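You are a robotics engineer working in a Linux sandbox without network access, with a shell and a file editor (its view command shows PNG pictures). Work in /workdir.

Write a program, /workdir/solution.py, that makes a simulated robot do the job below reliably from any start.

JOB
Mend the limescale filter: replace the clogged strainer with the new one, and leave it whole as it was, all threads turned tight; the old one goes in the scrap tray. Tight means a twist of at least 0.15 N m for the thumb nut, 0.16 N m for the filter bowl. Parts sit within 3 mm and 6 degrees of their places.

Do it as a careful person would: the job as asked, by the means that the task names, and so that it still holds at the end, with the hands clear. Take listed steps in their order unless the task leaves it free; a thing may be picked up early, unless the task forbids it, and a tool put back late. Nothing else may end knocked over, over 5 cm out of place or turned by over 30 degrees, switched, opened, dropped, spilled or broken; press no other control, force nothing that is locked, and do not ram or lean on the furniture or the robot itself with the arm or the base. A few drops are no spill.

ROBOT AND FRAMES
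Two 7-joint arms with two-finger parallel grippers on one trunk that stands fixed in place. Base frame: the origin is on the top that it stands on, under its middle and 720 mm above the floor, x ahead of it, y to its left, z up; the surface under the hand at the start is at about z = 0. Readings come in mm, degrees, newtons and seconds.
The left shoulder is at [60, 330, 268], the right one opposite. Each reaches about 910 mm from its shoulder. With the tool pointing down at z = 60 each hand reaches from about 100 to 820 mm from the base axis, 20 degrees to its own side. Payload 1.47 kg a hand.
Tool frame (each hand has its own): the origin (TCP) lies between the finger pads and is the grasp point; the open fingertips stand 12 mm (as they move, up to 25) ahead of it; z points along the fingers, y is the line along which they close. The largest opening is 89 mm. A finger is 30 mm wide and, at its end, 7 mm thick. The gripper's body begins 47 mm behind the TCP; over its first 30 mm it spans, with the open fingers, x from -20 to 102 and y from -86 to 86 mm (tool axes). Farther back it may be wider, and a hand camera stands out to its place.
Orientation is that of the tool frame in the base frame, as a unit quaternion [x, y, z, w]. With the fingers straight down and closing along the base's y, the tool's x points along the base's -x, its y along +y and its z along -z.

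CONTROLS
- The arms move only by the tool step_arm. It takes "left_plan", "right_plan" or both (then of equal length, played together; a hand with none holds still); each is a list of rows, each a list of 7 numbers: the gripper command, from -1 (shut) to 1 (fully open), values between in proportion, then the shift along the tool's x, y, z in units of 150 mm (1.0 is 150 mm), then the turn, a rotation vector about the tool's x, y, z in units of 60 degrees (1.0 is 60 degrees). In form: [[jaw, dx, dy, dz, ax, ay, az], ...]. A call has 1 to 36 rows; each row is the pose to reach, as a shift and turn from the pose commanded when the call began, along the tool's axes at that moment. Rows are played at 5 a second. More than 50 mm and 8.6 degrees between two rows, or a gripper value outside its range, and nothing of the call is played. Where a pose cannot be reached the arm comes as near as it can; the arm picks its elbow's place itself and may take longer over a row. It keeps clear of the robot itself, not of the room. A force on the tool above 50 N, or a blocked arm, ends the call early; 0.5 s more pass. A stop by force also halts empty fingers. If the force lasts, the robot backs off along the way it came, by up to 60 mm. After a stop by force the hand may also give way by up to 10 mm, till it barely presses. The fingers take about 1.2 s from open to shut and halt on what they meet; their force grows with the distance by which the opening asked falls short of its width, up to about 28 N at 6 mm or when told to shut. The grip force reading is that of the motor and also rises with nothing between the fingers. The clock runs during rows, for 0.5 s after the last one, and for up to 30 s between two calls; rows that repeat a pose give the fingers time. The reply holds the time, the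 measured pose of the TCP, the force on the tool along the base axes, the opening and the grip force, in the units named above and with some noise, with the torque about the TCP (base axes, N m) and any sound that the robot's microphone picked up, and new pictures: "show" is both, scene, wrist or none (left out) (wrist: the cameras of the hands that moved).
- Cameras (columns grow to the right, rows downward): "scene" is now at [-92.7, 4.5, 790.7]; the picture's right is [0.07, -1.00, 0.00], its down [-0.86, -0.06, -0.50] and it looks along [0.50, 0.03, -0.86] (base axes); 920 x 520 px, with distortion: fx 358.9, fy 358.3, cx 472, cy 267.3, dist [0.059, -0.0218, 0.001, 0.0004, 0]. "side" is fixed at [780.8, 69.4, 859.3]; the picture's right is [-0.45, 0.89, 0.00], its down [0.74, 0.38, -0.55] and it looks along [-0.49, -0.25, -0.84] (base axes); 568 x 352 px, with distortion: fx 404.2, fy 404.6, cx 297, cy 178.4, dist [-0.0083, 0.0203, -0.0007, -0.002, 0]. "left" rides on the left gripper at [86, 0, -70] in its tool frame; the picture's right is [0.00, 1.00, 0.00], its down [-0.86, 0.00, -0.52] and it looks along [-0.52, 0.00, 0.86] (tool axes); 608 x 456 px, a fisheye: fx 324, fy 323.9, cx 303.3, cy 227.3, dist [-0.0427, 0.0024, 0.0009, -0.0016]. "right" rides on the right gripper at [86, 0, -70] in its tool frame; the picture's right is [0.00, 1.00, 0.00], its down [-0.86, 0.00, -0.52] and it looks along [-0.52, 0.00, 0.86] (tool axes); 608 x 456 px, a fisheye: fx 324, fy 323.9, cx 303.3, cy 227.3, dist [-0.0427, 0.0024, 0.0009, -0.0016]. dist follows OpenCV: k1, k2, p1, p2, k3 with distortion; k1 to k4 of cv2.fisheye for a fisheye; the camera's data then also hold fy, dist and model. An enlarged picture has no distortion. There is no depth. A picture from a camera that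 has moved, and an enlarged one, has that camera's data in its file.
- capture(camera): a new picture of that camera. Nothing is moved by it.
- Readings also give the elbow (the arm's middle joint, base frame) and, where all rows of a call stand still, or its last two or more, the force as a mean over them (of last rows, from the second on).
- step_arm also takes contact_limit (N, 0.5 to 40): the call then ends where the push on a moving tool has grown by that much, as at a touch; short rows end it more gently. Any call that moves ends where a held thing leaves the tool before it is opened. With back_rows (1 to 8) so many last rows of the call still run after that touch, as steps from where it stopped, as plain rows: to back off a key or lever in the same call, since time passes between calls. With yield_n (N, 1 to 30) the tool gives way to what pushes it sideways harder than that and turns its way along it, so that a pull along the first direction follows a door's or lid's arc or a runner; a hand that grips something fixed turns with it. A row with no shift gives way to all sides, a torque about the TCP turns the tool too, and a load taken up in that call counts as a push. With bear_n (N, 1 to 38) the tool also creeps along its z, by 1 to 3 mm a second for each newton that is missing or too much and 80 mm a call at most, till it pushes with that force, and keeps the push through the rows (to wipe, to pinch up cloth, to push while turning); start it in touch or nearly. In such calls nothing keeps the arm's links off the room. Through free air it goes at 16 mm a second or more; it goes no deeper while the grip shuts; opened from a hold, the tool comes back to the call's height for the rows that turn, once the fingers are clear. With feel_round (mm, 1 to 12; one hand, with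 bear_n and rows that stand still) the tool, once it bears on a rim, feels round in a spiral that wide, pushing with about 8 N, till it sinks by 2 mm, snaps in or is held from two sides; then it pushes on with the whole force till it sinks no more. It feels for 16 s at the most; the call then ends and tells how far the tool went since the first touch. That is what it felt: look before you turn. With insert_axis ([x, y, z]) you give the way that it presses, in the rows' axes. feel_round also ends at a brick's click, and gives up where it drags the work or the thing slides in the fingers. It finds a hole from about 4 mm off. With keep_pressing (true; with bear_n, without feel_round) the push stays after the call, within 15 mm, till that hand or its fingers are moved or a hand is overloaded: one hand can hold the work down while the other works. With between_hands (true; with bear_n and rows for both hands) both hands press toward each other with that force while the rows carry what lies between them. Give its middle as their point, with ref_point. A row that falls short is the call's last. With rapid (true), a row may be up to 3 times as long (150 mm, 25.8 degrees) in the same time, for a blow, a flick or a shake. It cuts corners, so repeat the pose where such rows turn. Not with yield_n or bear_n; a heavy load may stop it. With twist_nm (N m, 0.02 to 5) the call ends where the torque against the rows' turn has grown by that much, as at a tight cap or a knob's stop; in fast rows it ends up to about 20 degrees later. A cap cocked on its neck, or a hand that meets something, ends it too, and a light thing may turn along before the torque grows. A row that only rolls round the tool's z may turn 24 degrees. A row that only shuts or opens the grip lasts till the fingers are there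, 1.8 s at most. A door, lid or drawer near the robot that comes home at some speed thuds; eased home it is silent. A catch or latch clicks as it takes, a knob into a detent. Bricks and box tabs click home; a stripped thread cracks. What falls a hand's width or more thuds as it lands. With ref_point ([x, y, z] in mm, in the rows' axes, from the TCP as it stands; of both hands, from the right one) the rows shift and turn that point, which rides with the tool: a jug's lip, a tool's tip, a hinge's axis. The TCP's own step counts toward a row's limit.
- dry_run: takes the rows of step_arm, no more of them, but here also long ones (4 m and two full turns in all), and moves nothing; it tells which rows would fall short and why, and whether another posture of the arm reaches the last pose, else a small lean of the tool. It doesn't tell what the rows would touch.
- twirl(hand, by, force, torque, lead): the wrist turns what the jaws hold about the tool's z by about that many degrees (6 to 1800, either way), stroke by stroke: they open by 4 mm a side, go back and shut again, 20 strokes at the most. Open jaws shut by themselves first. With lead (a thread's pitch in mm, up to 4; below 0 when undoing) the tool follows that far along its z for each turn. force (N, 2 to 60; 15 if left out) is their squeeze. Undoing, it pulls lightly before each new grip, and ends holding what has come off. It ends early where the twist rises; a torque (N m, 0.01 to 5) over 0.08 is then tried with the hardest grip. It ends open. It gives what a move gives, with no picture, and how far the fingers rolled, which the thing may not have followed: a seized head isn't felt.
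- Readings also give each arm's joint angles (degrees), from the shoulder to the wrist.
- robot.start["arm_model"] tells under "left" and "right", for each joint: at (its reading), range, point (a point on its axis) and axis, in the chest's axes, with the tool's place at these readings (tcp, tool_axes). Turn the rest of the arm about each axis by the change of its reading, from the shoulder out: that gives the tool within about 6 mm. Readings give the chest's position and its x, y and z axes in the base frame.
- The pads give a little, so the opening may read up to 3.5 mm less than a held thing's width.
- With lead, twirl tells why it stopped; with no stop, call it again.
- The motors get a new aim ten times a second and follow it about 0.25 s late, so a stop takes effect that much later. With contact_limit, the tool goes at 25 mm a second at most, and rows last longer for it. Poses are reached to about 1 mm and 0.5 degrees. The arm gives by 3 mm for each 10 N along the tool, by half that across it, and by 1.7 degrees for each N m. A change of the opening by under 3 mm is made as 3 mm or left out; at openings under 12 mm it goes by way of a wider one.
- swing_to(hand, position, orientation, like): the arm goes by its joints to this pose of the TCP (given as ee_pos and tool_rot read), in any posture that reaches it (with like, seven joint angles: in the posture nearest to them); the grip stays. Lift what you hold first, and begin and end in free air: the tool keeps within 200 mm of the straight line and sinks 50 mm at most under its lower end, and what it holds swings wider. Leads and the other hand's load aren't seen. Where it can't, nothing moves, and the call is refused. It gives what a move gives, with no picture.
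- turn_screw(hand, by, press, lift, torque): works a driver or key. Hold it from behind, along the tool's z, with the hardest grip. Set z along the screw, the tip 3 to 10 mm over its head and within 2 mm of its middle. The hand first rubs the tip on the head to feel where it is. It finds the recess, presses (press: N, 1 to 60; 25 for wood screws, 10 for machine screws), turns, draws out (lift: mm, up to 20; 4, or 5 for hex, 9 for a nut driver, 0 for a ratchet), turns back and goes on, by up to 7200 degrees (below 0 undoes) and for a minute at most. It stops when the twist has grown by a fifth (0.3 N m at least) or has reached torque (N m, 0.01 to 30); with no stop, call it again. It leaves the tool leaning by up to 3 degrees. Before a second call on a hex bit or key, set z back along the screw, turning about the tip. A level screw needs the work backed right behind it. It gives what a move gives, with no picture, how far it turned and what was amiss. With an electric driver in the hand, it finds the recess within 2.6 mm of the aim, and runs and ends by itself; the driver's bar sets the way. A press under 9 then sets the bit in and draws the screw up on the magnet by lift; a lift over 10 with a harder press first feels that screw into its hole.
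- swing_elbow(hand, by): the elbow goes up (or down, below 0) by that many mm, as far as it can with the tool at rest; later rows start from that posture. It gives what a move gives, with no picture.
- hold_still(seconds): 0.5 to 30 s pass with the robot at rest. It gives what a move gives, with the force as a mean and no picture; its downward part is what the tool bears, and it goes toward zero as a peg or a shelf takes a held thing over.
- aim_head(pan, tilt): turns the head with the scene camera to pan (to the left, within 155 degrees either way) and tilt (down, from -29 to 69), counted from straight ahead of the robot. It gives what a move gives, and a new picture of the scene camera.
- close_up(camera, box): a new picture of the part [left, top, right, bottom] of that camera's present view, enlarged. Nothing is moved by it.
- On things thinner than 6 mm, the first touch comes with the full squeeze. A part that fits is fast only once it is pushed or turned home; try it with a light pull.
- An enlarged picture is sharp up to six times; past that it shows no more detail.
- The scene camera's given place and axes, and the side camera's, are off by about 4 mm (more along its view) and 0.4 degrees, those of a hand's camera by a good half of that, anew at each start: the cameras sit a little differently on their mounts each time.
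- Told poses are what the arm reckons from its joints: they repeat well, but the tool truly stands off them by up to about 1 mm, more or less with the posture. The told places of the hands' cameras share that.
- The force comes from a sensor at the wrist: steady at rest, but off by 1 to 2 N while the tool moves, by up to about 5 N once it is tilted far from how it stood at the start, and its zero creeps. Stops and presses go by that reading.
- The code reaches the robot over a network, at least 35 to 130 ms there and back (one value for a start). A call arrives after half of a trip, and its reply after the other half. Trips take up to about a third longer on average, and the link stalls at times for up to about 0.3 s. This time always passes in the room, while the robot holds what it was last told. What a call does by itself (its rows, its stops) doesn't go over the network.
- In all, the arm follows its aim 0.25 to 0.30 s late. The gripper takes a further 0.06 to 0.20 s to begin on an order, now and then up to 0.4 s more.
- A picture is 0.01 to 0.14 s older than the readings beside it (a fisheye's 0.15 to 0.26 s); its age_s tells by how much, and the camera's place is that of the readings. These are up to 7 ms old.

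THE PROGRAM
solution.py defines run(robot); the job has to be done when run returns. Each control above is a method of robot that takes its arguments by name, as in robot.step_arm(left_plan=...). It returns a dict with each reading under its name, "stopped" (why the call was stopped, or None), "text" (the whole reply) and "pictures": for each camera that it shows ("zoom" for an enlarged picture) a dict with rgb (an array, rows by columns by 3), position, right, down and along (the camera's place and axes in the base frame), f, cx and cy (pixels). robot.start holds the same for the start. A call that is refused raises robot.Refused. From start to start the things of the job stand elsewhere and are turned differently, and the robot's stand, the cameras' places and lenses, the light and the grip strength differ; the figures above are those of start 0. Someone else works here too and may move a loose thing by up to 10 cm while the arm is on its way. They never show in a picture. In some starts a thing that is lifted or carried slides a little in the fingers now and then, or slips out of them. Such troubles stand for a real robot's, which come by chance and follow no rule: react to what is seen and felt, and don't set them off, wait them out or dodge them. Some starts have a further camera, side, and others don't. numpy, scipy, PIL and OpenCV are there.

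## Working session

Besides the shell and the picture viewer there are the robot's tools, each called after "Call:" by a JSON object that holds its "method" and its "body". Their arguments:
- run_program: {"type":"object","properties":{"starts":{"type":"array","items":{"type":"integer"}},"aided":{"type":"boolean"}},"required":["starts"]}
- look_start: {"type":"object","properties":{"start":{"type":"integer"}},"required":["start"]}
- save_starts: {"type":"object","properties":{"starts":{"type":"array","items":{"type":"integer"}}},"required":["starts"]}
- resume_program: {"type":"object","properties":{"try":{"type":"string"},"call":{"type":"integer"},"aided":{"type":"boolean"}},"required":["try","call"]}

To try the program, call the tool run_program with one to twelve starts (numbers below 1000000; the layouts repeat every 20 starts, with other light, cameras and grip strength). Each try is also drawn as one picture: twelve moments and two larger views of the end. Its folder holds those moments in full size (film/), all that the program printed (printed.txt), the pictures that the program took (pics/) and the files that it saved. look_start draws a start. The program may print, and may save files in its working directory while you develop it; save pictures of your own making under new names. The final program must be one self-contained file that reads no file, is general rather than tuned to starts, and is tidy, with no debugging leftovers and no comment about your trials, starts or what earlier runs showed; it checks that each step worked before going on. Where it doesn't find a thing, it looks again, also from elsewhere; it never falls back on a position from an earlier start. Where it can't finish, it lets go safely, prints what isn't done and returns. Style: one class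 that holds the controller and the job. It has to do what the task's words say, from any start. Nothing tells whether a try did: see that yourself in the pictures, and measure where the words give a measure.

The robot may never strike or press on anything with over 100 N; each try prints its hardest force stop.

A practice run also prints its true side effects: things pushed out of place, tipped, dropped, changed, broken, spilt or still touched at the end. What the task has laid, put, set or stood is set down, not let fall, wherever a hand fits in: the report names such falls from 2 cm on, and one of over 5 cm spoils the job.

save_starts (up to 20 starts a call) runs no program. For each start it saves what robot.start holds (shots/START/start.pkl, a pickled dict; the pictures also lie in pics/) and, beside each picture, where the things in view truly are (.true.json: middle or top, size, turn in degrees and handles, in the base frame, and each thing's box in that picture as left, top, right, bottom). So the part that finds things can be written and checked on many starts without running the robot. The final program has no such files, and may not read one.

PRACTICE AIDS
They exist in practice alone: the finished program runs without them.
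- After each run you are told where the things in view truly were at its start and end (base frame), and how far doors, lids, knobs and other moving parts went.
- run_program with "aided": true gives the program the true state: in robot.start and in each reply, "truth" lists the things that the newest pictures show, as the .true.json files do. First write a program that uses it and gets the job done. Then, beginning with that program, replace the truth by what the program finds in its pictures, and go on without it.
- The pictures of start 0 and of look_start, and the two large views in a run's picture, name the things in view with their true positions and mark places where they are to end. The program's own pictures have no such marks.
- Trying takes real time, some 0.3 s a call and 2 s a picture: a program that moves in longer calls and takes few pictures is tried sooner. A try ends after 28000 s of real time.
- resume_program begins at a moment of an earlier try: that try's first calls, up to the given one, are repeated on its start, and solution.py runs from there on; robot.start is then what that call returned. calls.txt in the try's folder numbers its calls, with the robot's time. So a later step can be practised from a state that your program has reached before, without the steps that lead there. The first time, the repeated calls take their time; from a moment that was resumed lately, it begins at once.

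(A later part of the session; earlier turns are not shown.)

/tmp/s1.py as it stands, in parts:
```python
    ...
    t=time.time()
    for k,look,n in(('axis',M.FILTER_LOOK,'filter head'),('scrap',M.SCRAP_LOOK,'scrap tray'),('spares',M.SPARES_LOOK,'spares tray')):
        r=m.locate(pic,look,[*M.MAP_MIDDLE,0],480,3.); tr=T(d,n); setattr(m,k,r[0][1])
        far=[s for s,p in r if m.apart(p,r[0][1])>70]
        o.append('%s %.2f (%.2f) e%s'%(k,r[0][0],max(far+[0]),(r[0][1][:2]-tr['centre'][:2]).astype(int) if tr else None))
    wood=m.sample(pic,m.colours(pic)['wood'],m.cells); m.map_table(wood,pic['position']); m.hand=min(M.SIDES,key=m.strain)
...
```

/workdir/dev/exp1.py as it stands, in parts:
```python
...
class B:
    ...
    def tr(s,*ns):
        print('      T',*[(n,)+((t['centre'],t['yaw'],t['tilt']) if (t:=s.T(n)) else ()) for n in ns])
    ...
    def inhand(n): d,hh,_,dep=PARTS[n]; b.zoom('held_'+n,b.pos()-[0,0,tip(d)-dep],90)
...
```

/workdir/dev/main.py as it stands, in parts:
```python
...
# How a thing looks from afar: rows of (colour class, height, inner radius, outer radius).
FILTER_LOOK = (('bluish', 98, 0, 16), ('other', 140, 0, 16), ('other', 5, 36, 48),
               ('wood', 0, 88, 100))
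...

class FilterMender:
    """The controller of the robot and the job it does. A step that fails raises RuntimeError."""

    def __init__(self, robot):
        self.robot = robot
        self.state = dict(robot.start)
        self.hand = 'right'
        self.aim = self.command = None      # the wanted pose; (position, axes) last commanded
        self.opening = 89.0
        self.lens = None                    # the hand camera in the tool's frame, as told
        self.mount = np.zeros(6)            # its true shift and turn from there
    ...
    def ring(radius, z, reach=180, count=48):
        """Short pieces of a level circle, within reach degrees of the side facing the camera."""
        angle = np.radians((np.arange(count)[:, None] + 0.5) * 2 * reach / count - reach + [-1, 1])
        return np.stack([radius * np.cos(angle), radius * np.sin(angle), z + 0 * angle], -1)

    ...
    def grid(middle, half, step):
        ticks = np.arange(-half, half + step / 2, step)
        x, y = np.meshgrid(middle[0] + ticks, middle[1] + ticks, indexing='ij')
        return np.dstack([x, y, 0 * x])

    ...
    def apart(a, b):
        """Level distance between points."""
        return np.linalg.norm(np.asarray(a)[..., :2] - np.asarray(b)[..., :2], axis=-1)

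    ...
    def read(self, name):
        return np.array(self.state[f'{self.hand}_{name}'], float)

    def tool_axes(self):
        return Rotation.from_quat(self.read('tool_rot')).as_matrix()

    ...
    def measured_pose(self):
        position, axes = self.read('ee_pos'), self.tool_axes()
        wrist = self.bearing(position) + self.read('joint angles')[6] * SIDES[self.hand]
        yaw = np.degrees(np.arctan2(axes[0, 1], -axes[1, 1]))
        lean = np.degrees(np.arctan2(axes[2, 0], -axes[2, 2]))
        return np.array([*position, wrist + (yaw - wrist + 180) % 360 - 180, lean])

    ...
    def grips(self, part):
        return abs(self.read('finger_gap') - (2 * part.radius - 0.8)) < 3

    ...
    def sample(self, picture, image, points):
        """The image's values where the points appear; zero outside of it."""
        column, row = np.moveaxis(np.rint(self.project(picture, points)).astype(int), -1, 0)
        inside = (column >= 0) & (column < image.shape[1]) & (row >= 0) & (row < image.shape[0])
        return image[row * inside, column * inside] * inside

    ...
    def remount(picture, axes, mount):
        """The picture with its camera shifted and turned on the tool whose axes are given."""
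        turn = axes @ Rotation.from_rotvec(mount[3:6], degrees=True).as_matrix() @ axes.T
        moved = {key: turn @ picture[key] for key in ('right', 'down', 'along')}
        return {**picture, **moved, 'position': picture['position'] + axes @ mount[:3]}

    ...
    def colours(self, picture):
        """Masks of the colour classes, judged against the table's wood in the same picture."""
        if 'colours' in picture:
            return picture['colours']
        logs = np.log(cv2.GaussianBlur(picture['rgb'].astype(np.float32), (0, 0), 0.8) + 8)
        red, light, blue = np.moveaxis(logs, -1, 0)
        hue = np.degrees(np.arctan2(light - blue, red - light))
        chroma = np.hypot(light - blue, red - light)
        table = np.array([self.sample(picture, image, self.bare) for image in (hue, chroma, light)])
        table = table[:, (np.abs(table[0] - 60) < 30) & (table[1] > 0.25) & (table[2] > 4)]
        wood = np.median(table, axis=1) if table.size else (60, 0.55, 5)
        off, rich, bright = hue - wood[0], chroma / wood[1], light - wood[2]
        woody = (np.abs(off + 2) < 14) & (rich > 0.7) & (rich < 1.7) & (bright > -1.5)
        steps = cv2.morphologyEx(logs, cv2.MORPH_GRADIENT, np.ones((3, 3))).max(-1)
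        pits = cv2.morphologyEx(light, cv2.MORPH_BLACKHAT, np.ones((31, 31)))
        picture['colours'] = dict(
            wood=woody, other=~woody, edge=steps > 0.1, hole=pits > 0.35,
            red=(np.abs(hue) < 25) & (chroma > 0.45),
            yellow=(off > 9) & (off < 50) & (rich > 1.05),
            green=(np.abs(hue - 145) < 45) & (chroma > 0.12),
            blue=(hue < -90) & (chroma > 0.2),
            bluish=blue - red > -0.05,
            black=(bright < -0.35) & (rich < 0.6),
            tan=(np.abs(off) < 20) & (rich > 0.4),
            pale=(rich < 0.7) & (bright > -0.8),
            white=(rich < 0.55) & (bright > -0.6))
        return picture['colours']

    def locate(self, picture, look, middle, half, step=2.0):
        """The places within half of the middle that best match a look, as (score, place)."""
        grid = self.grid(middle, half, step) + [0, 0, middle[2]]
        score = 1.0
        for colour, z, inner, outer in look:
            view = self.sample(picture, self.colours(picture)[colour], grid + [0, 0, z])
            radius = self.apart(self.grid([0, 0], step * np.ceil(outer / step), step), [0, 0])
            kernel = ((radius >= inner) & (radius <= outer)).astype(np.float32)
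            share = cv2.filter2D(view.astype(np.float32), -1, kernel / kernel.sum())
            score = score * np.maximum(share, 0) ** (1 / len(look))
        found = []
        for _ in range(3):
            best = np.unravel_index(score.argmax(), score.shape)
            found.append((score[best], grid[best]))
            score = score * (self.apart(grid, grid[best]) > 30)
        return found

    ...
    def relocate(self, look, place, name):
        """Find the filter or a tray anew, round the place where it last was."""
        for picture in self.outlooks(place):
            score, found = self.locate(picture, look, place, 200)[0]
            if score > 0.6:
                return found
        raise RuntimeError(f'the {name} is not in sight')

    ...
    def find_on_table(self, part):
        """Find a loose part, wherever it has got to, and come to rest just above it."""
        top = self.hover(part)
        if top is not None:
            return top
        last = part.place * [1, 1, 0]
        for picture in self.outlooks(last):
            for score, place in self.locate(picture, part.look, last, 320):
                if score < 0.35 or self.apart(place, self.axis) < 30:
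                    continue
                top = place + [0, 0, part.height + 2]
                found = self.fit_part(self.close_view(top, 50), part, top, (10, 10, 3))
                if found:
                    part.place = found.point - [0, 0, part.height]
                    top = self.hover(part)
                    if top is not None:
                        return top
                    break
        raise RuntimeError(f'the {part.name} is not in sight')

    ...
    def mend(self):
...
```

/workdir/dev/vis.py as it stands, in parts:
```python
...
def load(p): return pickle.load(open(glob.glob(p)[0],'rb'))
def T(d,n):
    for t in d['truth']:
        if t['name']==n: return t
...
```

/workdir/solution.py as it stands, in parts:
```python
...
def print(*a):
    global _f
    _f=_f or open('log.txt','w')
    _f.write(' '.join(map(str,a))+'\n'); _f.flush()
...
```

View /workdir/v/a.png

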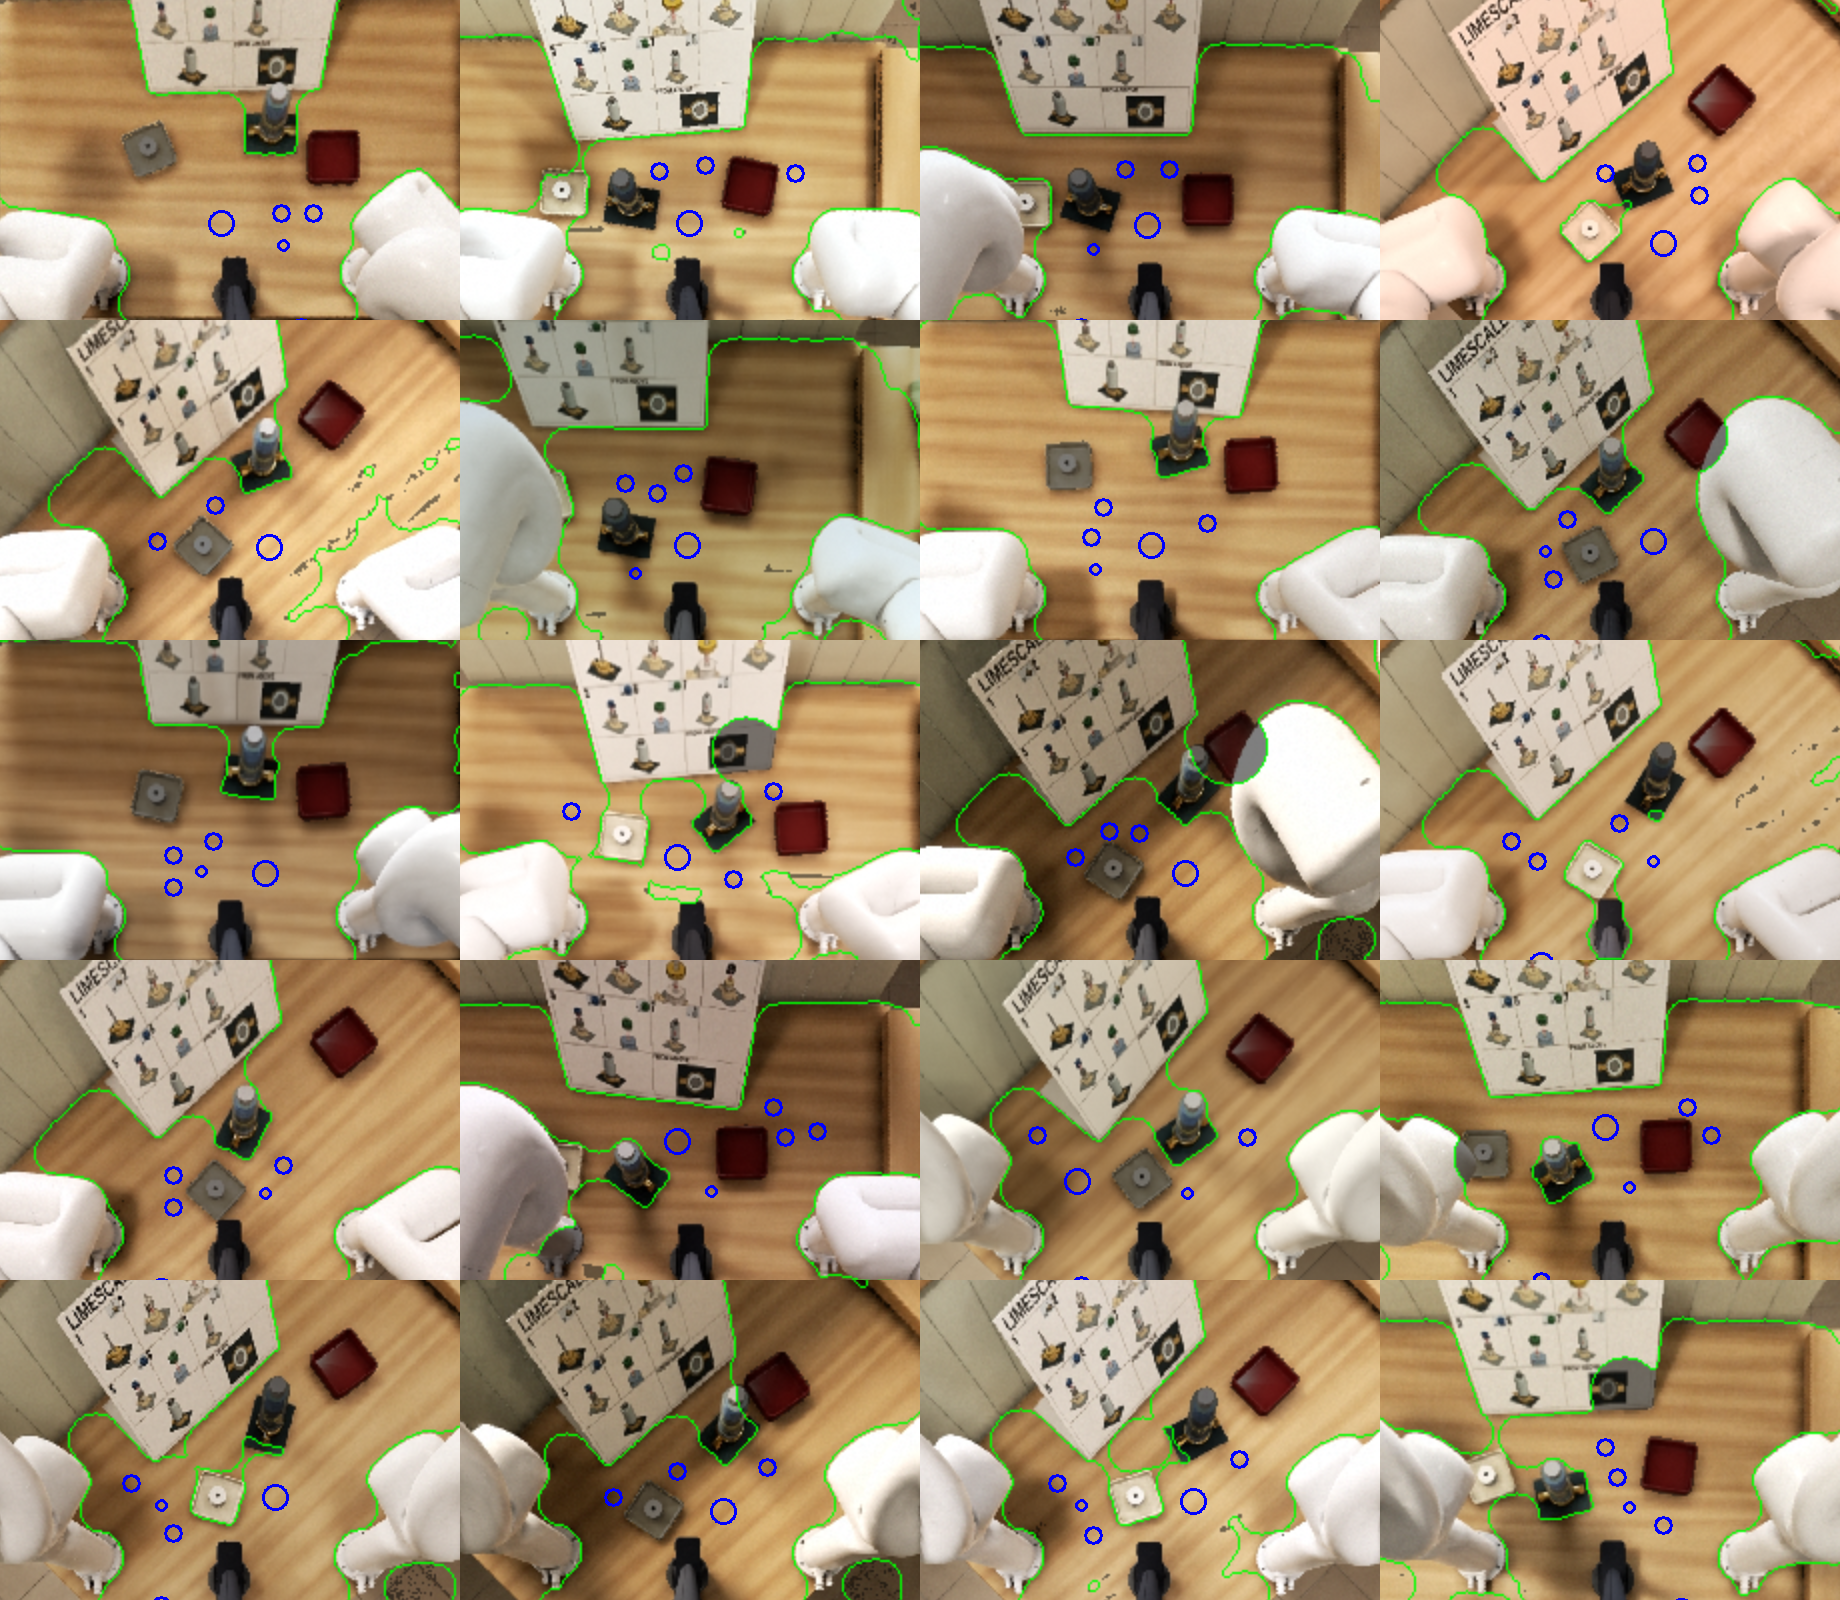

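```bash
cd /workdir && cat > /tmp/s2.py <<'E'
import sys,time; sys.path.insert(0,'dev')
from vis import load,T,glob,np,cv2,pickle,sheet
import main as M
from types import SimpleNamespace as NS
np.set_printoptions(precision=2,suppress=True,linewidth=220)
st=pickle.load(open('shots/0/start.pkl','rb')); ims=[]
for i,f in enumerate(sorted(glob.glob('runs/00[678]_*/p003_survey.pkl'))):
    d=load(f); m=M.FilterMender(NS(start=st)); pic=d['pic']; o=[]
    if i==0: print([t['name'] for t in d['truth']])
    logs=np.log(cv2.GaussianBlur(pic['rgb'].astype(np.float32),(0,0),.8)+8); r,g,b=np.moveaxis(logs,-1,0)
    H=np.degrees(np.arctan2(g-b,r-g)); C=np.hypot(g-b,r-g)
    S=lambda P:np.array([m.sample(pic,x,P) for x in(H,C,g)])
    t=S(m.bare); t=t[:,(np.abs(t[0]-60)<30)&(t[1]>.25)&(t[2]>4)]; w=np.median(t,1)
    F=np.array(T(d,'filter head')['centre'])*[1,1,0]; N=T(d,'new strainer')
    def ringv(c,r,z): v=np.median(S(c+m.ring(r,z)[:,0]),1); return '%4.0f %.2f %5.2f'%(v[0],v[1],v[2]-w[2])
    o=['wood %.0f %.2f %.2f'%tuple(w),'hue',np.percentile(t[0]-w[0],[2,98]).astype(int),'blue',ringv(F,14,92),'plate',ringv(F,45,5),'knob',ringv(F,8,142)]
    if N: N=np.array(N['centre'])*[1,1,0]; o+=['tray',ringv(N,40,5),'new',ringv(N,14,27)]
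    print(f[10:16].strip('/'),*o)
E
python3 /tmp/s2.py
```

```text
['filter head', 'new strainer', 'spacer disc', 'carbon cartridge', 'softener cartridge', 'thumb nut', 'filter bowl', 'clogged strainer', 'filter scrap tray']
tart0 wood 61 0.46 5.06 hue [-8  5] blue -120 0.12 -0.72 plate   71 0.31 -0.99 knob   45 0.06  0.19 tray   66 0.18  0.26 new   59 0.08  0.31
tart8 wood 64 0.43 5.13 hue [-10   5] blue -111 0.11 -0.55 plate  109 0.22 -0.97 knob  120 0.01  0.28 tray   70 0.19  0.15 new   73 0.04  0.31
tart1 wood 56 0.54 4.66 hue [-5  6] blue  -36 0.08  0.16 plate  100 0.24 -1.11 knob   43 0.03  0.61 tray   61 0.24  0.41 new   52 0.06  0.65
tart10 wood 53 0.48 5.13 hue [-5  4] blue -106 0.14 -0.48 plate  148 0.15 -0.97 knob   29 0.14  0.13 tray   46 0.23  0.24 new   49 0.12  0.36
tart12 wood 57 0.47 5.06 hue [-5  8] blue -125 0.13 -0.52 plate   75 0.22 -1.03 knob   22 0.02  0.39 tray   66 0.19  0.31 new   75 0.01  0.50
tart13 wood 66 0.50 4.85 hue [-7  8] blue   81 0.16 -0.33 plate  130 0.28 -0.91 knob  123 0.07  0.20 tray   89 0.08  0.26 new   91 0.07  0.28
tart15 wood 61 0.46 5.07 hue [-7  5] blue -130 0.12 -0.68 plate  101 0.25 -1.12 knob   54 0.06  0.15 tray   69 0.15  0.31 new   65 0.04  0.45
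tart16 wood 59 0.50 4.86 hue [-5  8] blue -136 0.16 -0.45 plate  150 0.27 -1.19 knob   66 0.07  0.20 tray   71 0.21  0.35 new   70 0.06  0.53
tart17 wood 56 0.43 4.91 hue [-3  5] blue -130 0.21 -0.55 plate   74 0.24 -1.51 knob  -67 0.01  0.34 tray   64 0.19  0.22 new   52 0.04  0.48
tart19 wood 59 0.44 5.09 hue [-7  4] blue -122 0.10 -0.34 plate  114 0.22 -1.22 knob   39 0.07  0.16 tray   60 0.14  0.31 new   42 0.05  0.43
tart2 wood 59 0.58 4.69 hue [-4  7] blue   73 0.11 -0.44 plate   77 0.28 -1.01 knob   57 0.09  0.58 tray   64 0.27  0.42 new   60 0.18  0.09
tart3 wood 62 0.45 5.10 hue [-8  2] blue -113 0.13 -0.59 plate  114 0.18 -0.93 knob   43 0.06  0.17 tray   62 0.15  0.25 new   47 0.05  0.37
tart7 wood 57 0.49 4.95 hue [-5  6] blue -121 0.14 -0.52 plate   71 0.24 -1.12 knob   38 0.06  0.28 tray   61 0.18  0.34 new   42 0.06  0.51
tart9 wood 52 0.56 4.54 hue [-7  4] blue  -39 0.07  0.25 plate   50 0.20 -1.23 knob    4 0.05  0.69 tray   33 0.18  0.31 new   19 0.11  0.47
tart11 wood 59 0.49 4.91 hue [-3  8] blue -133 0.16 -0.32 plate  153 0.25 -1.10 knob   71 0.04  0.37 tray   70 0.21  0.31 new   69 0.07  0.52
tart14 wood 61 0.53 4.93 hue [-6  5] blue   55 0.11 -0.17 plate  115 0.26 -1.20 knob   64 0.06  0.36 tray   70 0.21  0.33 new   62 0.07  0.51
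tart18 wood 60 0.48 4.97 hue [-6  4] blue -120 0.16 -0.51 plate   96 0.19 -1.01 knob   46 0.06  0.24 tray   64 0.18  0.27 new   52 0.07  0.44
tart2 wood 59 0.57 4.75 hue [-3  7] blue   65 0.11 -0.56 plate   84 0.26 -1.07 knob   55 0.08  0.56 tray   64 0.26  0.42 new   61 0.17  0.16
tart4 wood 61 0.43 5.10 hue [-7  5] blue -126 0.15 -0.29 plate  153 0.24 -1.10 knob   30 0.02  0.29 tray   64 0.14  0.28 new   49 0.03  0.43
tart5 wood 61 0.46 5.05 hue [-9  6] blue -139 0.13 -0.25 plate  127 0.19 -1.20 knob   66 0.04  0.27 tray   68 0.18  0.28 new   64 0.06  0.45
```

```bash
cd /workdir && python3 - <<'E'
import re
s=open('dev/main.py').read()
a=s.index("FILTER_LOOK = "); b=s.index("\n\nclass Filter")
s=s[:a]+'''FILTER_LOOK = (('pale', 142, 0, 14), ('other', 98, 0, 24), ('black', 5, 38, 50),
               ('wood', 0, 86, 94), ('wood', 0, 94, 102))
HEAD_LOOK = (('warm', 26, 26, 32), ('other', 5, 38, 50), ('wood', 0, 86, 94), ('wood', 0, 94, 102))
SCRAP_LOOK = (('red', 22, 0, 60), ('red', 22, 52, 62), ('wood', 10, 90, 102))
SPARES_LOOK = (('hole', 27, 0, 4), ('white', 27, 9, 19), ('pale', 14, 30, 55),
               ('wood', 8, 80, 88), ('wood', 8, 88, 96))
'''+s[b:]
s=s.replace("(rich > 0.7) & (rich < 1.7)","(rich > 0.58) & (rich < 1.7)")
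s=s.replace("            bluish=blue - red > -0.05,\n","")
s=s.replace("black=(bright < -0.35) & (rich < 0.6),","black=(bright < -0.35) & ~woody & (rich < 0.9),")
s=s.replace("tan=(np.abs(off) < 20) & (rich > 0.4),","warm=(np.abs(off - 5) < 30) & (rich > 0.5),").replace("'tan'","'warm'")
s=s.replace("pale=(rich < 0.7) & (bright > -0.8)","pale=(rich < 0.62) & (bright > -0.5)")
s=s.replace("score = score * np.maximum(share, 0) ** (1 / len(look))","score = score * share")
s=s.replace("        score = 1.0\n","        score = self.apart(grid, self.state['chest position']) > 110\n")
open('dev/main.py','w').write(s)
t=open('/tmp/s1.py').read().replace("'scrap tray'","'filter scrap tray'").replace("'spares tray'","'new strainer'")
open('/tmp/s1.py','w').write(t)
E
python3 -c "
import pickle;print([t for t in pickle.load(open('/workdir/runs/006_start0/p003_survey.pkl','rb'))['truth'] if 'tray' in t['name']])"
sed -i "s/tr\['centre'\]/tr.get('centre',tr.get('top'))/" /tmp/s1.py; python3 /tmp/s1.py
```

```text
[{'name': 'filter scrap tray', 'top': [339.0, -243.0, 5.0], 'size': [112.0, 112.0], 'yaw': -90.0}]
006_start0/ axis 0.53 (0.00) e[10 -4] scrap 0.95 (0.00) e[ 8 -6] spares 0.94 (0.24) e[ 6 -8] left 0.8
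006_start8/ axis 0.62 (0.45) e[5 8] scrap 0.96 (0.00) e[ 1 11] spares 0.51 (0.28) e[2 6] right 0.7
007_start1/ axis 0.64 (0.00) e[-15  -7] scrap 0.97 (0.00) e[-8  5] spares 0.37 (0.35) e[-8  1] right 0.6
007_start10 axis 0.67 (0.09) e[ 1 -2] scrap 0.76 (0.00) e[ 0 -3] spares 0.94 (0.17) e[-3 -2] left 0.7
007_start12 axis 0.57 (0.19) e[5 5] scrap 0.81 (0.00) e[-1 10] spares 0.94 (0.24) e[5 2] right 0.7
007_start13 axis 0.59 (0.00) e[ 0 18] scrap 0.96 (0.00) e[-2 13] spares 0.25 (0.21) e[-427 -170] right 0.6
007_start15 axis 0.58 (0.15) e[ 5 -1] scrap 0.97 (0.00) e[ 1 -1] spares 1.00 (0.17) e[0 0] left 0.7
007_start16 axis 0.59 (0.14) e[-11   2] scrap 0.46 (0.00) e[ 8 18] spares 0.87 (0.21) e[ 1 -1] right 0.7
007_start17 axis 0.62 (0.00) e[7 3] scrap 0.99 (0.00) e[2 2] spares 0.96 (0.25) e[2 2] left 0.7
007_start19 axis 0.60 (0.42) e[-8 -1] scrap 0.98 (0.00) e[-6 -1] spares 0.79 (0.23) e[-4 -6] left 0.7
007_start2/ axis 0.63 (0.12) e[ 2 11] scrap 0.19 (0.00) e[22 18] spares 0.93 (0.00) e[12  9] right 0.7
007_start3/ axis 0.69 (0.23) e[4 2] scrap 0.72 (0.00) e[-3  8] spares 0.83 (0.25) e[6 2] right 0.7
007_start7/ axis 0.67 (0.19) e[4 4] scrap 0.91 (0.00) e[2 4] spares 0.84 (0.29) e[4 3] right 0.7
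007_start9/ axis 0.66 (0.00) e[-5  6] scrap 0.99 (0.00) e[-7  2] spares 0.32 (0.27) e[-232  -19] right 0.7
008_start11 axis 0.57 (0.00) e[-2  3] scrap 0.82 (0.00) e[-2  5] spares 0.92 (0.24) e[-3  3] right 0.7
008_start14 axis 0.64 (0.00) e[ 4 -2] scrap 0.97 (0.00) e[ 0 -3] spares 0.57 (0.30) e[ 2 -5] right 0.6
008_start18 axis 0.68 (0.18) e[3 6] scrap 0.85 (0.00) e[-2  6] spares 0.98 (0.27) e[-2  5] right 0.6
008_start2/ axis 0.65 (0.00) e[ 5 11] scrap 0.82 (0.00) e[10  3] spares 0.93 (0.00) e[12  9] right 0.7
008_start4/ axis 0.63 (0.00) e[-3  3] scrap 0.82 (0.00) e[-6  3] spares 1.00 (0.20) e[-2  3] right 0.7
008_start5/ axis 0.67 (0.00) e[ 1 -3] scrap 0.96 (0.00) e[-4 -4] spares 0.60 (0.33) e[-1 -8] right 0.7
```

View /workdir/v/a.png

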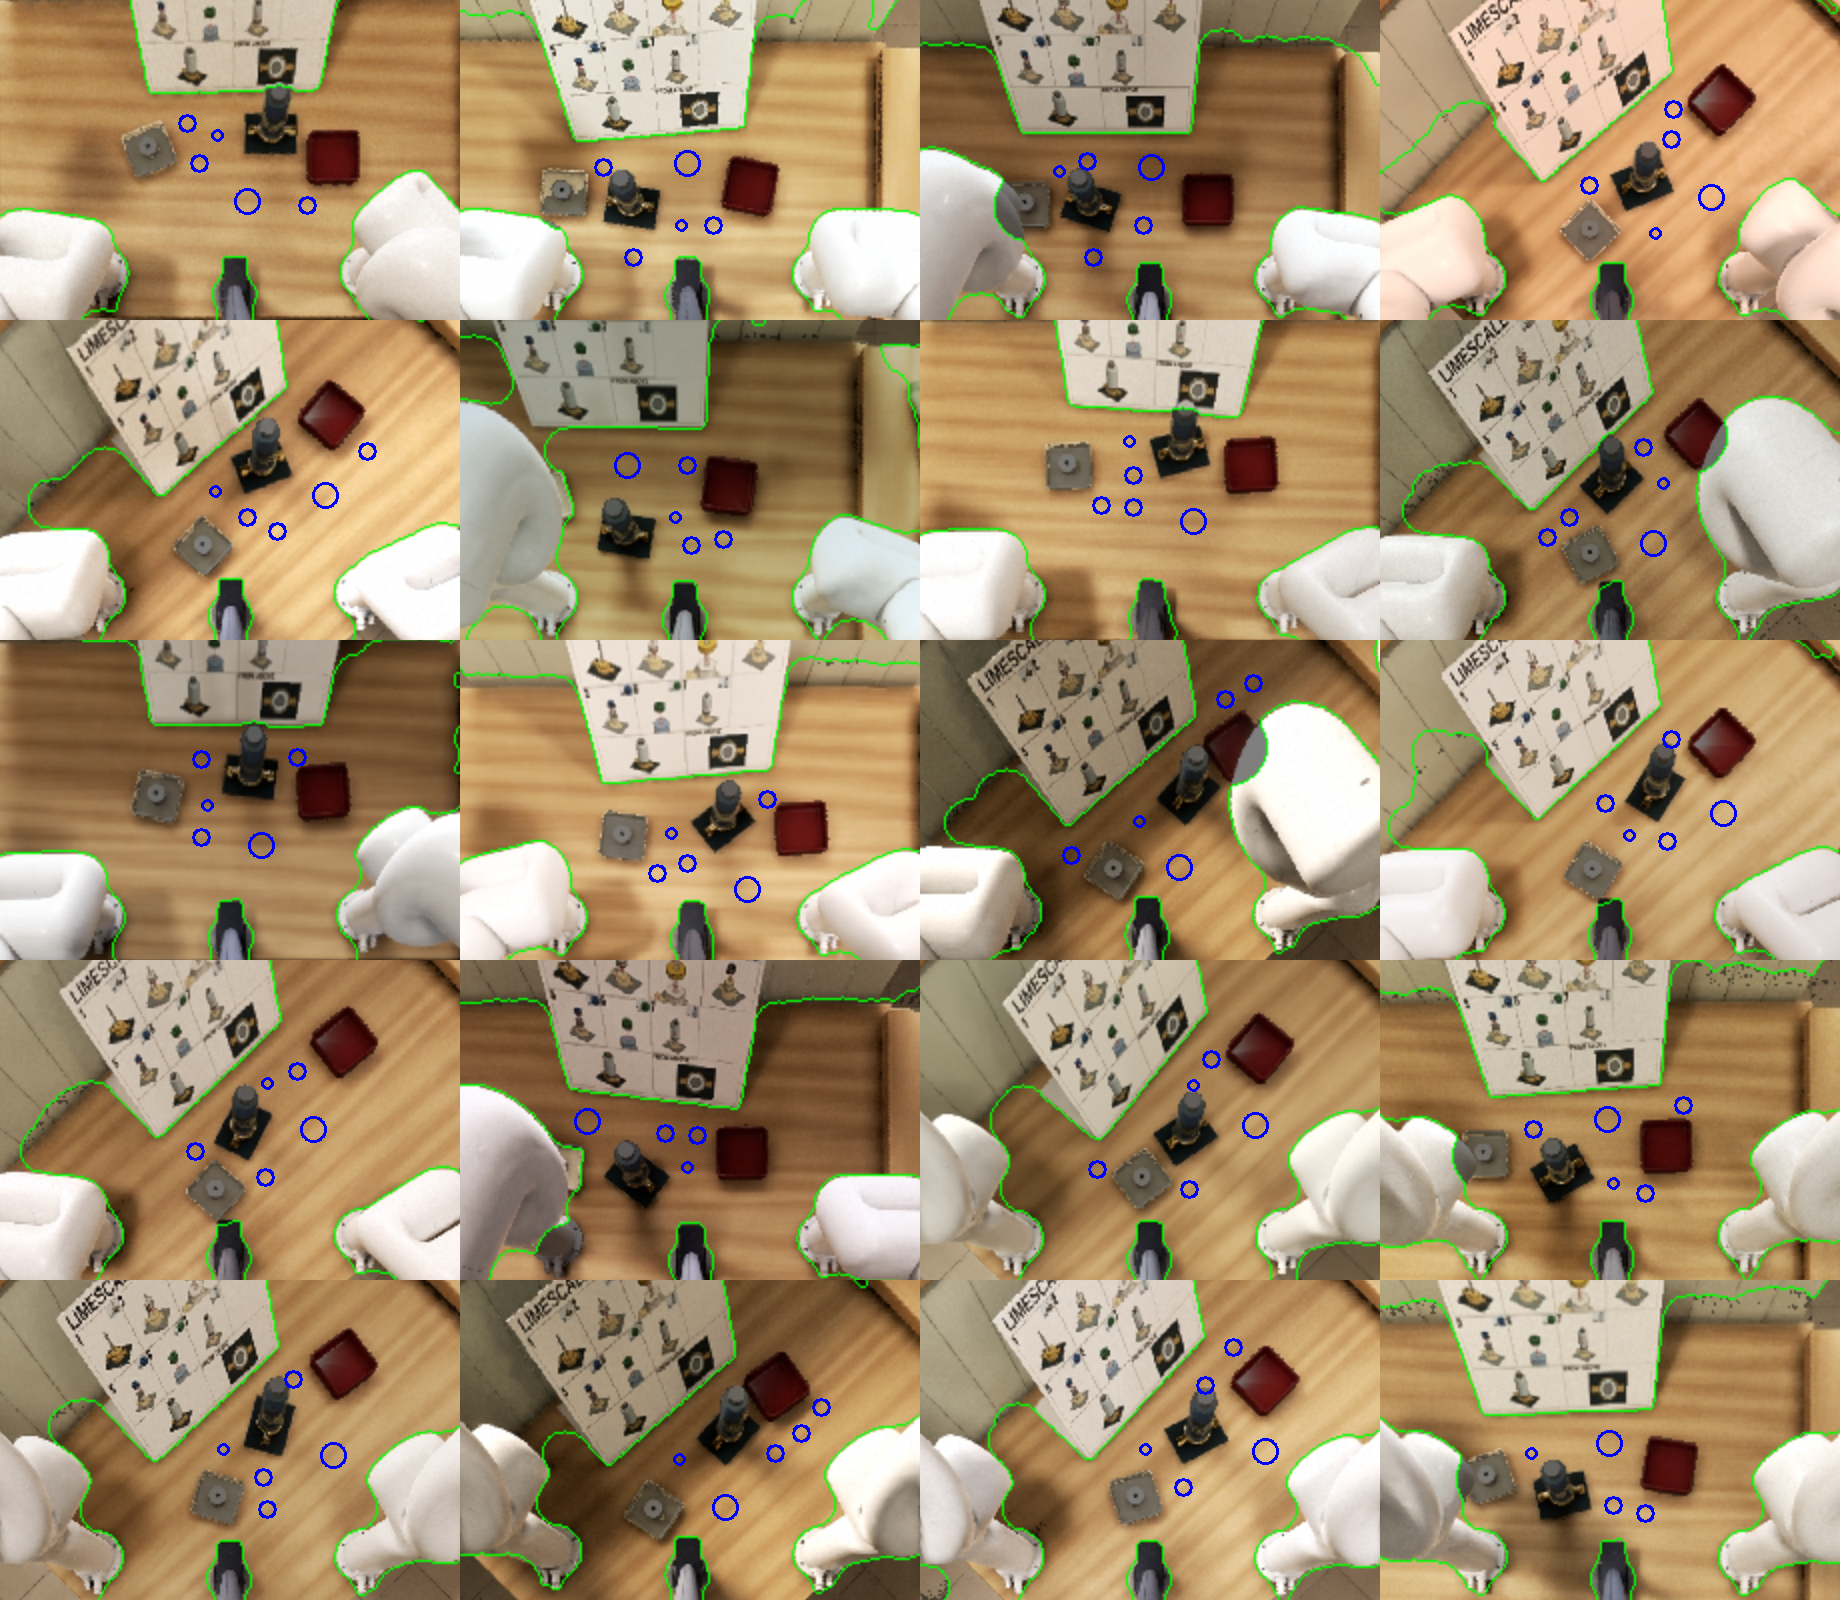

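```bash
cd /workdir && df -h . | tail -1 && python3 - <<'E'
s=open('dev/main.py').read()
s=s.replace("woody = (np.abs(off + 2) < 14) & (rich > 0.58) & (rich < 1.7) & (bright > -1.5)",
"""woody = ((np.abs(off + 2) < 14) & (bright > -1.5) & (rich < 1.7)
                 & (rich > 0.74 - np.clip(bright, 0, 0.16)))""")
s=s.replace("edge=steps > 0.1, hole","edge=steps > 0.1, plain=steps < 0.2, hole")
s=s.replace("""SPARES_LOOK = (('hole', 27, 0, 4), ('white', 27, 9, 19), ('pale', 14, 30, 55),
               ('wood', 8, 80, 88), ('wood', 8, 88, 96))""","""SPARES_LOOK = (('hole', 27, 0, 4), ('white', 27, 9, 19), ('plain', 27, 12, 17),
               ('pale', 14, 30, 55), ('plain', 10, 30, 44), ('wood', 8, 70, 80), ('wood', 8, 80, 90))""")
s=s.replace("""FILTER_LOOK = (('pale', 142, 0, 14), ('other', 98, 0, 24), ('black', 5, 38, 50),
               ('wood', 0, 86, 94), ('wood', 0, 94, 102))""","""FILTER_LOOK = (('pale', 142, 0, 14), ('edge', 142, 15, 21), ('other', 98, 0, 24),
               ('black', 5, 38, 50), ('wood', 0, 86, 94), ('wood', 0, 94, 102))""")
s=s.replace("if score > 0.6:","if score > 0.2:").replace("if score < 0.35 or","if score < 0.03 or")
open('dev/main.py','w').write(s)
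E
python3 /tmp/s1.py | cut -c1-120
cat > dev/hooks.py <<'E'


import sys, pickle, time, traceback
class Dev(FilterMender):
    def __init__(s, robot):
        s.f = open('log.txt', 'w'); s.rec = open('rec.pkl', 'wb'); s.n = 0; s.npic = 0; s.tr = {}; s.seen = {}; s.inhand = None
        super().__init__(robot)
    def log(s, *a):
        s.f.write(' '.join(np.array2string(np.asarray(x, float), precision=1, suppress_small=True, max_line_width=999, separator=',').replace(' ', '') if isinstance(x, (np.ndarray, list, tuple)) else '%.2f' % x if isinstance(x, float) else str(x) for x in a) + '\n'); s.f.flush()
    def who(s):
        f = sys._getframe(2); names = []
        while f and f.f_code.co_name not in ('attempt', 'mend'):
            if f.f_code.co_name not in ('call', 'play', 'go', 'to_height', '<listcomp>', '<genexpr>') and f.f_code.co_name not in names: names.append(f.f_code.co_name)
            f = f.f_back
        return '<'.join(names[:2])
    def call(s, control, **k):
        r = super().call(control, **k); s.n += 1
        for p in r['pictures'].values(): s.npic += 1; p['n'] = s.npic
        if s.hand + '_ee_pos' in r:
            extra = [l for l in r['text'].split('\n') if not l.startswith(('left', 'right', 'chest', 'head', 'time', 'stopped'))]
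            s.log(s.n, 'M', s.who(), 't%.0f' % r['time'], s.measured_pose(), 'F', s.read('contact_force'), 'Mz', float(s.read('moment')[2]), 'g', s.read('finger_gap'), 'el', s.read('elbow').round(), (r['stopped'] or '').replace('stopped in row', 'STOP')[:90], *extra)
        for t in r.get('truth', ()):
            n = t['name']; s.tr[n] = t; v = np.array([*(t.get('centre') or t['top']), t['yaw'], t.get('tilt', 0)])
            if s.held and s.held.name == n and s.grips(s.held):
                o = np.r_[(v[:3] - s.read('ee_pos')) @ s.tool_axes(), v[4] - abs(s.measured_pose()[4])]
                if s.inhand is None or s.inhand[0] != n or np.abs(o - s.inhand[1]).max() > 2.2:
                    s.log(s.n, 'H' if s.inhand is None or s.inhand[0] != n else 'SLIDE', n, o); s.inhand = (n, o)
                s.seen[n] = v
            elif n not in s.seen or np.abs(v - s.seen[n])[[0, 1, 2, 4] + [3] * (n == 'filter head')].max() > 2.5:
                if n in s.seen: s.log(s.n, 'MOVED', n, s.seen[n], v)
                s.seen[n] = v
        if not s.held: s.inhand = None
        return r
    def keep(s, kind, picture, **k):
        pickle.dump(dict(kind=kind, call=s.n, pic={a: b for a, b in picture.items() if a not in ('rgb', 'gaps', 'colours')}, truth=dict(s.tr), scale=s.scale, tcp=s.read('ee_pos'), R=s.tool_axes(), axis=s.axis, bare=s.bare[::7].astype(np.float32), **k), s.rec); s.rec.flush()
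    def fit(s, picture, outline, origin, shift, **k):
        t = time.process_time(); r = super().fit(picture, outline, origin, shift, **k)
        part = next((p for p in s.parts if p.outline is outline), None); n = part.name if part else 'filter head'; e = ''
        if n in s.tr: e = r.point - s.tr[n]['centre'] - [0, 0, part.height / 2 if part else -60]
        s.log(s.n, 'FIT', s.who(), n, 'match', float(r.match), r.point, 'tilt', r.tilt, 'err', e, 'cpu', time.process_time() - t)
        s.keep('fit', picture, name=n, who=s.who(), outline=outline, origin=origin, shift=shift, k=k, result=vars(r)); return r
    def fit_part(s, picture, part, *a, **k):
        r = super().fit_part(picture, part, *a, **k)
        if not r: s.log(s.n, 'REJECT', part.name)
        return r
    def locate(s, picture, look, middle, half, *a):
        r = super().locate(picture, look, middle, half, *a)
        s.log(s.n, 'LOC', s.who(), look[0][0], *[x for sc, p in r[:2] for x in (float(sc), p)])
        s.keep('locate', picture, look=look, middle=middle, half=half, result=r); return r
    def attempt(s, step, *a):
        def run_step(*a):
            s.log(s.n, 'STEP', step.__name__, *[p.name for p in a], 't%.0f' % s.state['time'])
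            try: return step(*a)
            except Exception as e: s.log(s.n, 'TROUBLE', repr(e)); raise
        r = super().attempt(run_step, *a)
        if step.__name__ == 'calibrate': s.log(s.n, 'CAL', s.hand, s.mount, float(s.scale * 100), s.axis)
        return r
def run(robot):
    d = Dev(robot)
    try: d.mend()
    except Exception: d.log('CRASH', traceback.format_exc()); raise
    d.log('END', 't%.0f' % d.state['time'], *[x for n, t in d.tr.items() for x in (n.split()[0][:3] + n.split()[1][:2], [*(t.get('centre') or t['top']), t['yaw'], t.get('tilt', 0)])])
E
cat > /tmp/s3.py <<'E'
import sys,time; sys.path.insert(0,'dev')
from vis import load,T,glob,np,cv2,pickle,sheet
import main as M
from types import SimpleNamespace as NS
np.set_printoptions(precision=2,suppress=True,linewidth=200)
st=pickle.load(open('shots/0/start.pkl','rb')); cal=pickle.load(open('dev/cal.pkl','rb'))
m=M.FilterMender(NS(start=st)); P={p.name:p for p in m.parts}
def loc(f,look,n):
    d=load(f); t=T(d,n)
    if not t: return
    c=np.array(t.get('centre',t.get('top')))*[1,1,0]; m.bare=m.grid(c,300,10).reshape(-1,3)
    r=m.locate(d['pic'],look,c,250); print(f[10:16],n[:8],'%.2f %.2f'%(r[0][0],r[1][0]),(r[0][1]-c)[:2],end=' | ')
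for f in sorted(glob.glob('runs/00[67]*/p005_wide.pkl')): loc(f,M.FILTER_LOOK,'filter head')
print()
for f in sorted(glob.glob('runs/006*/p*wide_rod.pkl')+glob.glob('runs/006*/p*wide_nut.pkl')): loc(f,M.HEAD_LOOK,'filter head')
for f in sorted(glob.glob('runs/006*/p*wide_scrap.pkl')): loc(f,M.SCRAP_LOOK,'filter scrap tray')
print()
for n,p in P.items():
    for f in sorted(glob.glob(f'runs/006*/p*wide_{n.replace(" ","-")}.pkl')): loc(f,p.look,n)
print()
for f in sorted(glob.glob('runs/006_start8/p*_look_*')):
    n=f.split('_')[-1][:-4].replace('-',' '); d=load(f); t=T(d,n)
    if not t: continue
    pic=m.remount(d['pic'],d['R'],cal[f[:15]]); top=np.array([*t['centre'][:2],t['foot_top_z'][1]])
    t0=time.time(); r=m.fit_part(pic,P[n],top+[6,-5,2],(14,14,7)); print(n,r and (r.point-top,r.match),time.time()-t0)
E
python3 /tmp/s3.py
```

```text
/dev/vda        252G  2.1G   80G   3% /
006_start0/ axis 0.58 (0.00) e[10 -4] scrap 0.95 (0.00) e[ 8 -6] spares 0.86 (0.00) e[ 6 -8] left 0.7
006_start8/ axis 0.62 (0.13) e[5 8] scrap 0.96 (0.00) e[ 1 11] spares 0.47 (0.16) e[5 6] right 0.8
007_start1/ axis 0.57 (0.00) e[-9 -1] scrap 0.97 (0.00) e[-8  5] spares 0.30 (0.23) e[-8  1] right 0.7
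007_start10 axis 0.66 (0.00) e[-2 -2] scrap 0.76 (0.00) e[ 0 -3] spares 0.94 (0.05) e[-3 -2] left 0.7
007_start12 axis 0.58 (0.00) e[2 5] scrap 0.81 (0.00) e[-1 10] spares 0.81 (0.13) e[5 2] right 0.7
007_start13 axis 0.57 (0.00) e[ 0 15] scrap 0.96 (0.00) e[-2 13] spares 0.14 (0.10) e[-427 -170] right 0.8
007_start15 axis 0.62 (0.00) e[ 5 -1] scrap 0.96 (0.00) e[ 1 -1] spares 0.88 (0.11) e[3 0] left 0.7
007_start16 axis 0.56 (0.00) e[-5  2] scrap 0.46 (0.00) e[ 8 18] spares 0.82 (0.00) e[ 1 -1] right 0.7
007_start17 axis 0.62 (0.00) e[4 3] scrap 0.99 (0.00) e[2 2] spares 0.64 (0.15) e[2 2] left 0.7
007_start19 axis 0.63 (0.11) e[-8 -1] scrap 0.98 (0.00) e[-6 -1] spares 0.76 (0.15) e[-4 -3] left 0.8
007_start2/ axis 0.60 (0.00) e[8 8] scrap 0.18 (0.00) e[22 18] spares 0.79 (0.13) e[12  9] right 0.7
007_start3/ axis 0.69 (0.10) e[-2  5] scrap 0.72 (0.00) e[-3  8] spares 0.84 (0.08) e[6 2] right 0.8
007_start7/ axis 0.67 (0.00) e[4 4] scrap 0.91 (0.00) e[2 4] spares 0.82 (0.15) e[4 3] right 0.8
007_start9/ axis 0.66 (0.00) e[-5  3] scrap 0.99 (0.00) e[-7  2] spares 0.14 (0.12) e[-355 -313] right 0.7
008_start11 axis 0.55 (0.00) e[-2  3] scrap 0.82 (0.00) e[-2  5] spares 0.87 (0.14) e[-3  3] right 0.7
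008_start14 axis 0.60 (0.00) e[ 1 -2] scrap 0.97 (0.00) e[ 0 -3] spares 0.45 (0.11) e[-1 -5] right 0.7
008_start18 axis 0.68 (0.00) e[0 6] scrap 0.85 (0.00) e[-2  6] spares 0.92 (0.15) e[-2  5] right 0.7
008_start2/ axis 0.61 (0.00) e[8 8] scrap 0.80 (0.00) e[10  3] spares 0.81 (0.13) e[12  6] right 0.7
008_start4/ axis 0.65 (0.00) e[-3  3] scrap 0.82 (0.00) e[-6  3] spares 0.96 (0.09) e[-2  3] right 0.7
008_start5/ axis 0.64 (0.00) e[ 1 -6] scrap 0.96 (0.00) e[-4 -4] spares 0.49 (0.13) e[-1 -8] right 0.7
tart0/ filter h 0.22 0.06 [ 2. -4.] | tart8/ filter h 0.33 0.06 [ 2. -2.] | tart1/ filter h 0.30 0.13 [-2. -4.] | tart10 filter h 0.20 0.08 [4. 0.] | tart12 filter h 0.32 0.08 [-2.  2.] | tart13 filter h 0.28 0.16 [ 2. -2.] | tart15 filter h 0.41 0.07 [-4.  2.] | tart16 filter h 0.30 0.08 [-2. -2.] | tart17 filter h 0.20 0.08 [ 2. -2.] | tart19 filter h 0.35 0.10 [0. 0.] | tart2/ filter h 0.31 0.13 [-2.  0.] | tart3/ filter h 0.39 0.08 [-2. -2.] | tart7/ filter h 0.35 0.08 [-2.  0.] | tart9/ filter h 0.36 0.31 [ 0. -4.] | 
tart0/ filter h 0.46 0.26 [ 2. -2.] | tart0/ filter h 0.77 0.31 [2. 4.] | tart8/ filter h 0.48 0.33 [ 2. -4.] | tart8/ filter h 0.66 0.50 [-2.  8.] | tart0/ filter s 0.75 0.34 [0. 2.] | tart8/ filter s 0.84 0.36 [-2.  4.] | 
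tart0/ filter b 0.36 0.31 [2. 6.] | tart8/ filter b 0.43 0.16 [-2.  2.] | tart0/ thumb nu 0.52 0.41 [ -4. -18.] | tart8/ thumb nu 0.62 0.57 [-64.  32.] | tart0/ softener 0.87 0.02 [2. 4.] | tart8/ softener 0.79 0.11 [-4.  0.] | tart0/ carbon c 0.90 0.81 [  80. -220.] | tart8/ carbon c 0.98 0.93 [-222. -198.] | tart0/ spacer d 0.87 0.03 [2. 4.] | tart8/ spacer d 0.41 0.05 [-6.  4.] | tart0/ new stra 0.67 0.37 [0. 2.] | tart8/ new stra 0.40 0.34 [-6. -4.] | 
new strainer (array([0.96, 0.63, 0.82]), np.float64(0.875)) 0.5032227039337158
spacer disc (array([0.82, 0.43, 1.08]), np.float64(0.9017857142857143)) 0.44808363914489746
carbon cartridge (array([0.45, 0.52, 1.1 ]), np.float64(0.8928571428571429)) 0.422365665435791
softener cartridge (array([0.76, 0.07, 1.66]), np.float64(0.9464285714285714)) 0.43873023986816406
thumb nut None 0.6253209114074707
filter bowl (array([ 0.91, -0.11,  0.97]), np.float64(0.984375)) 0.4705030918121338
```

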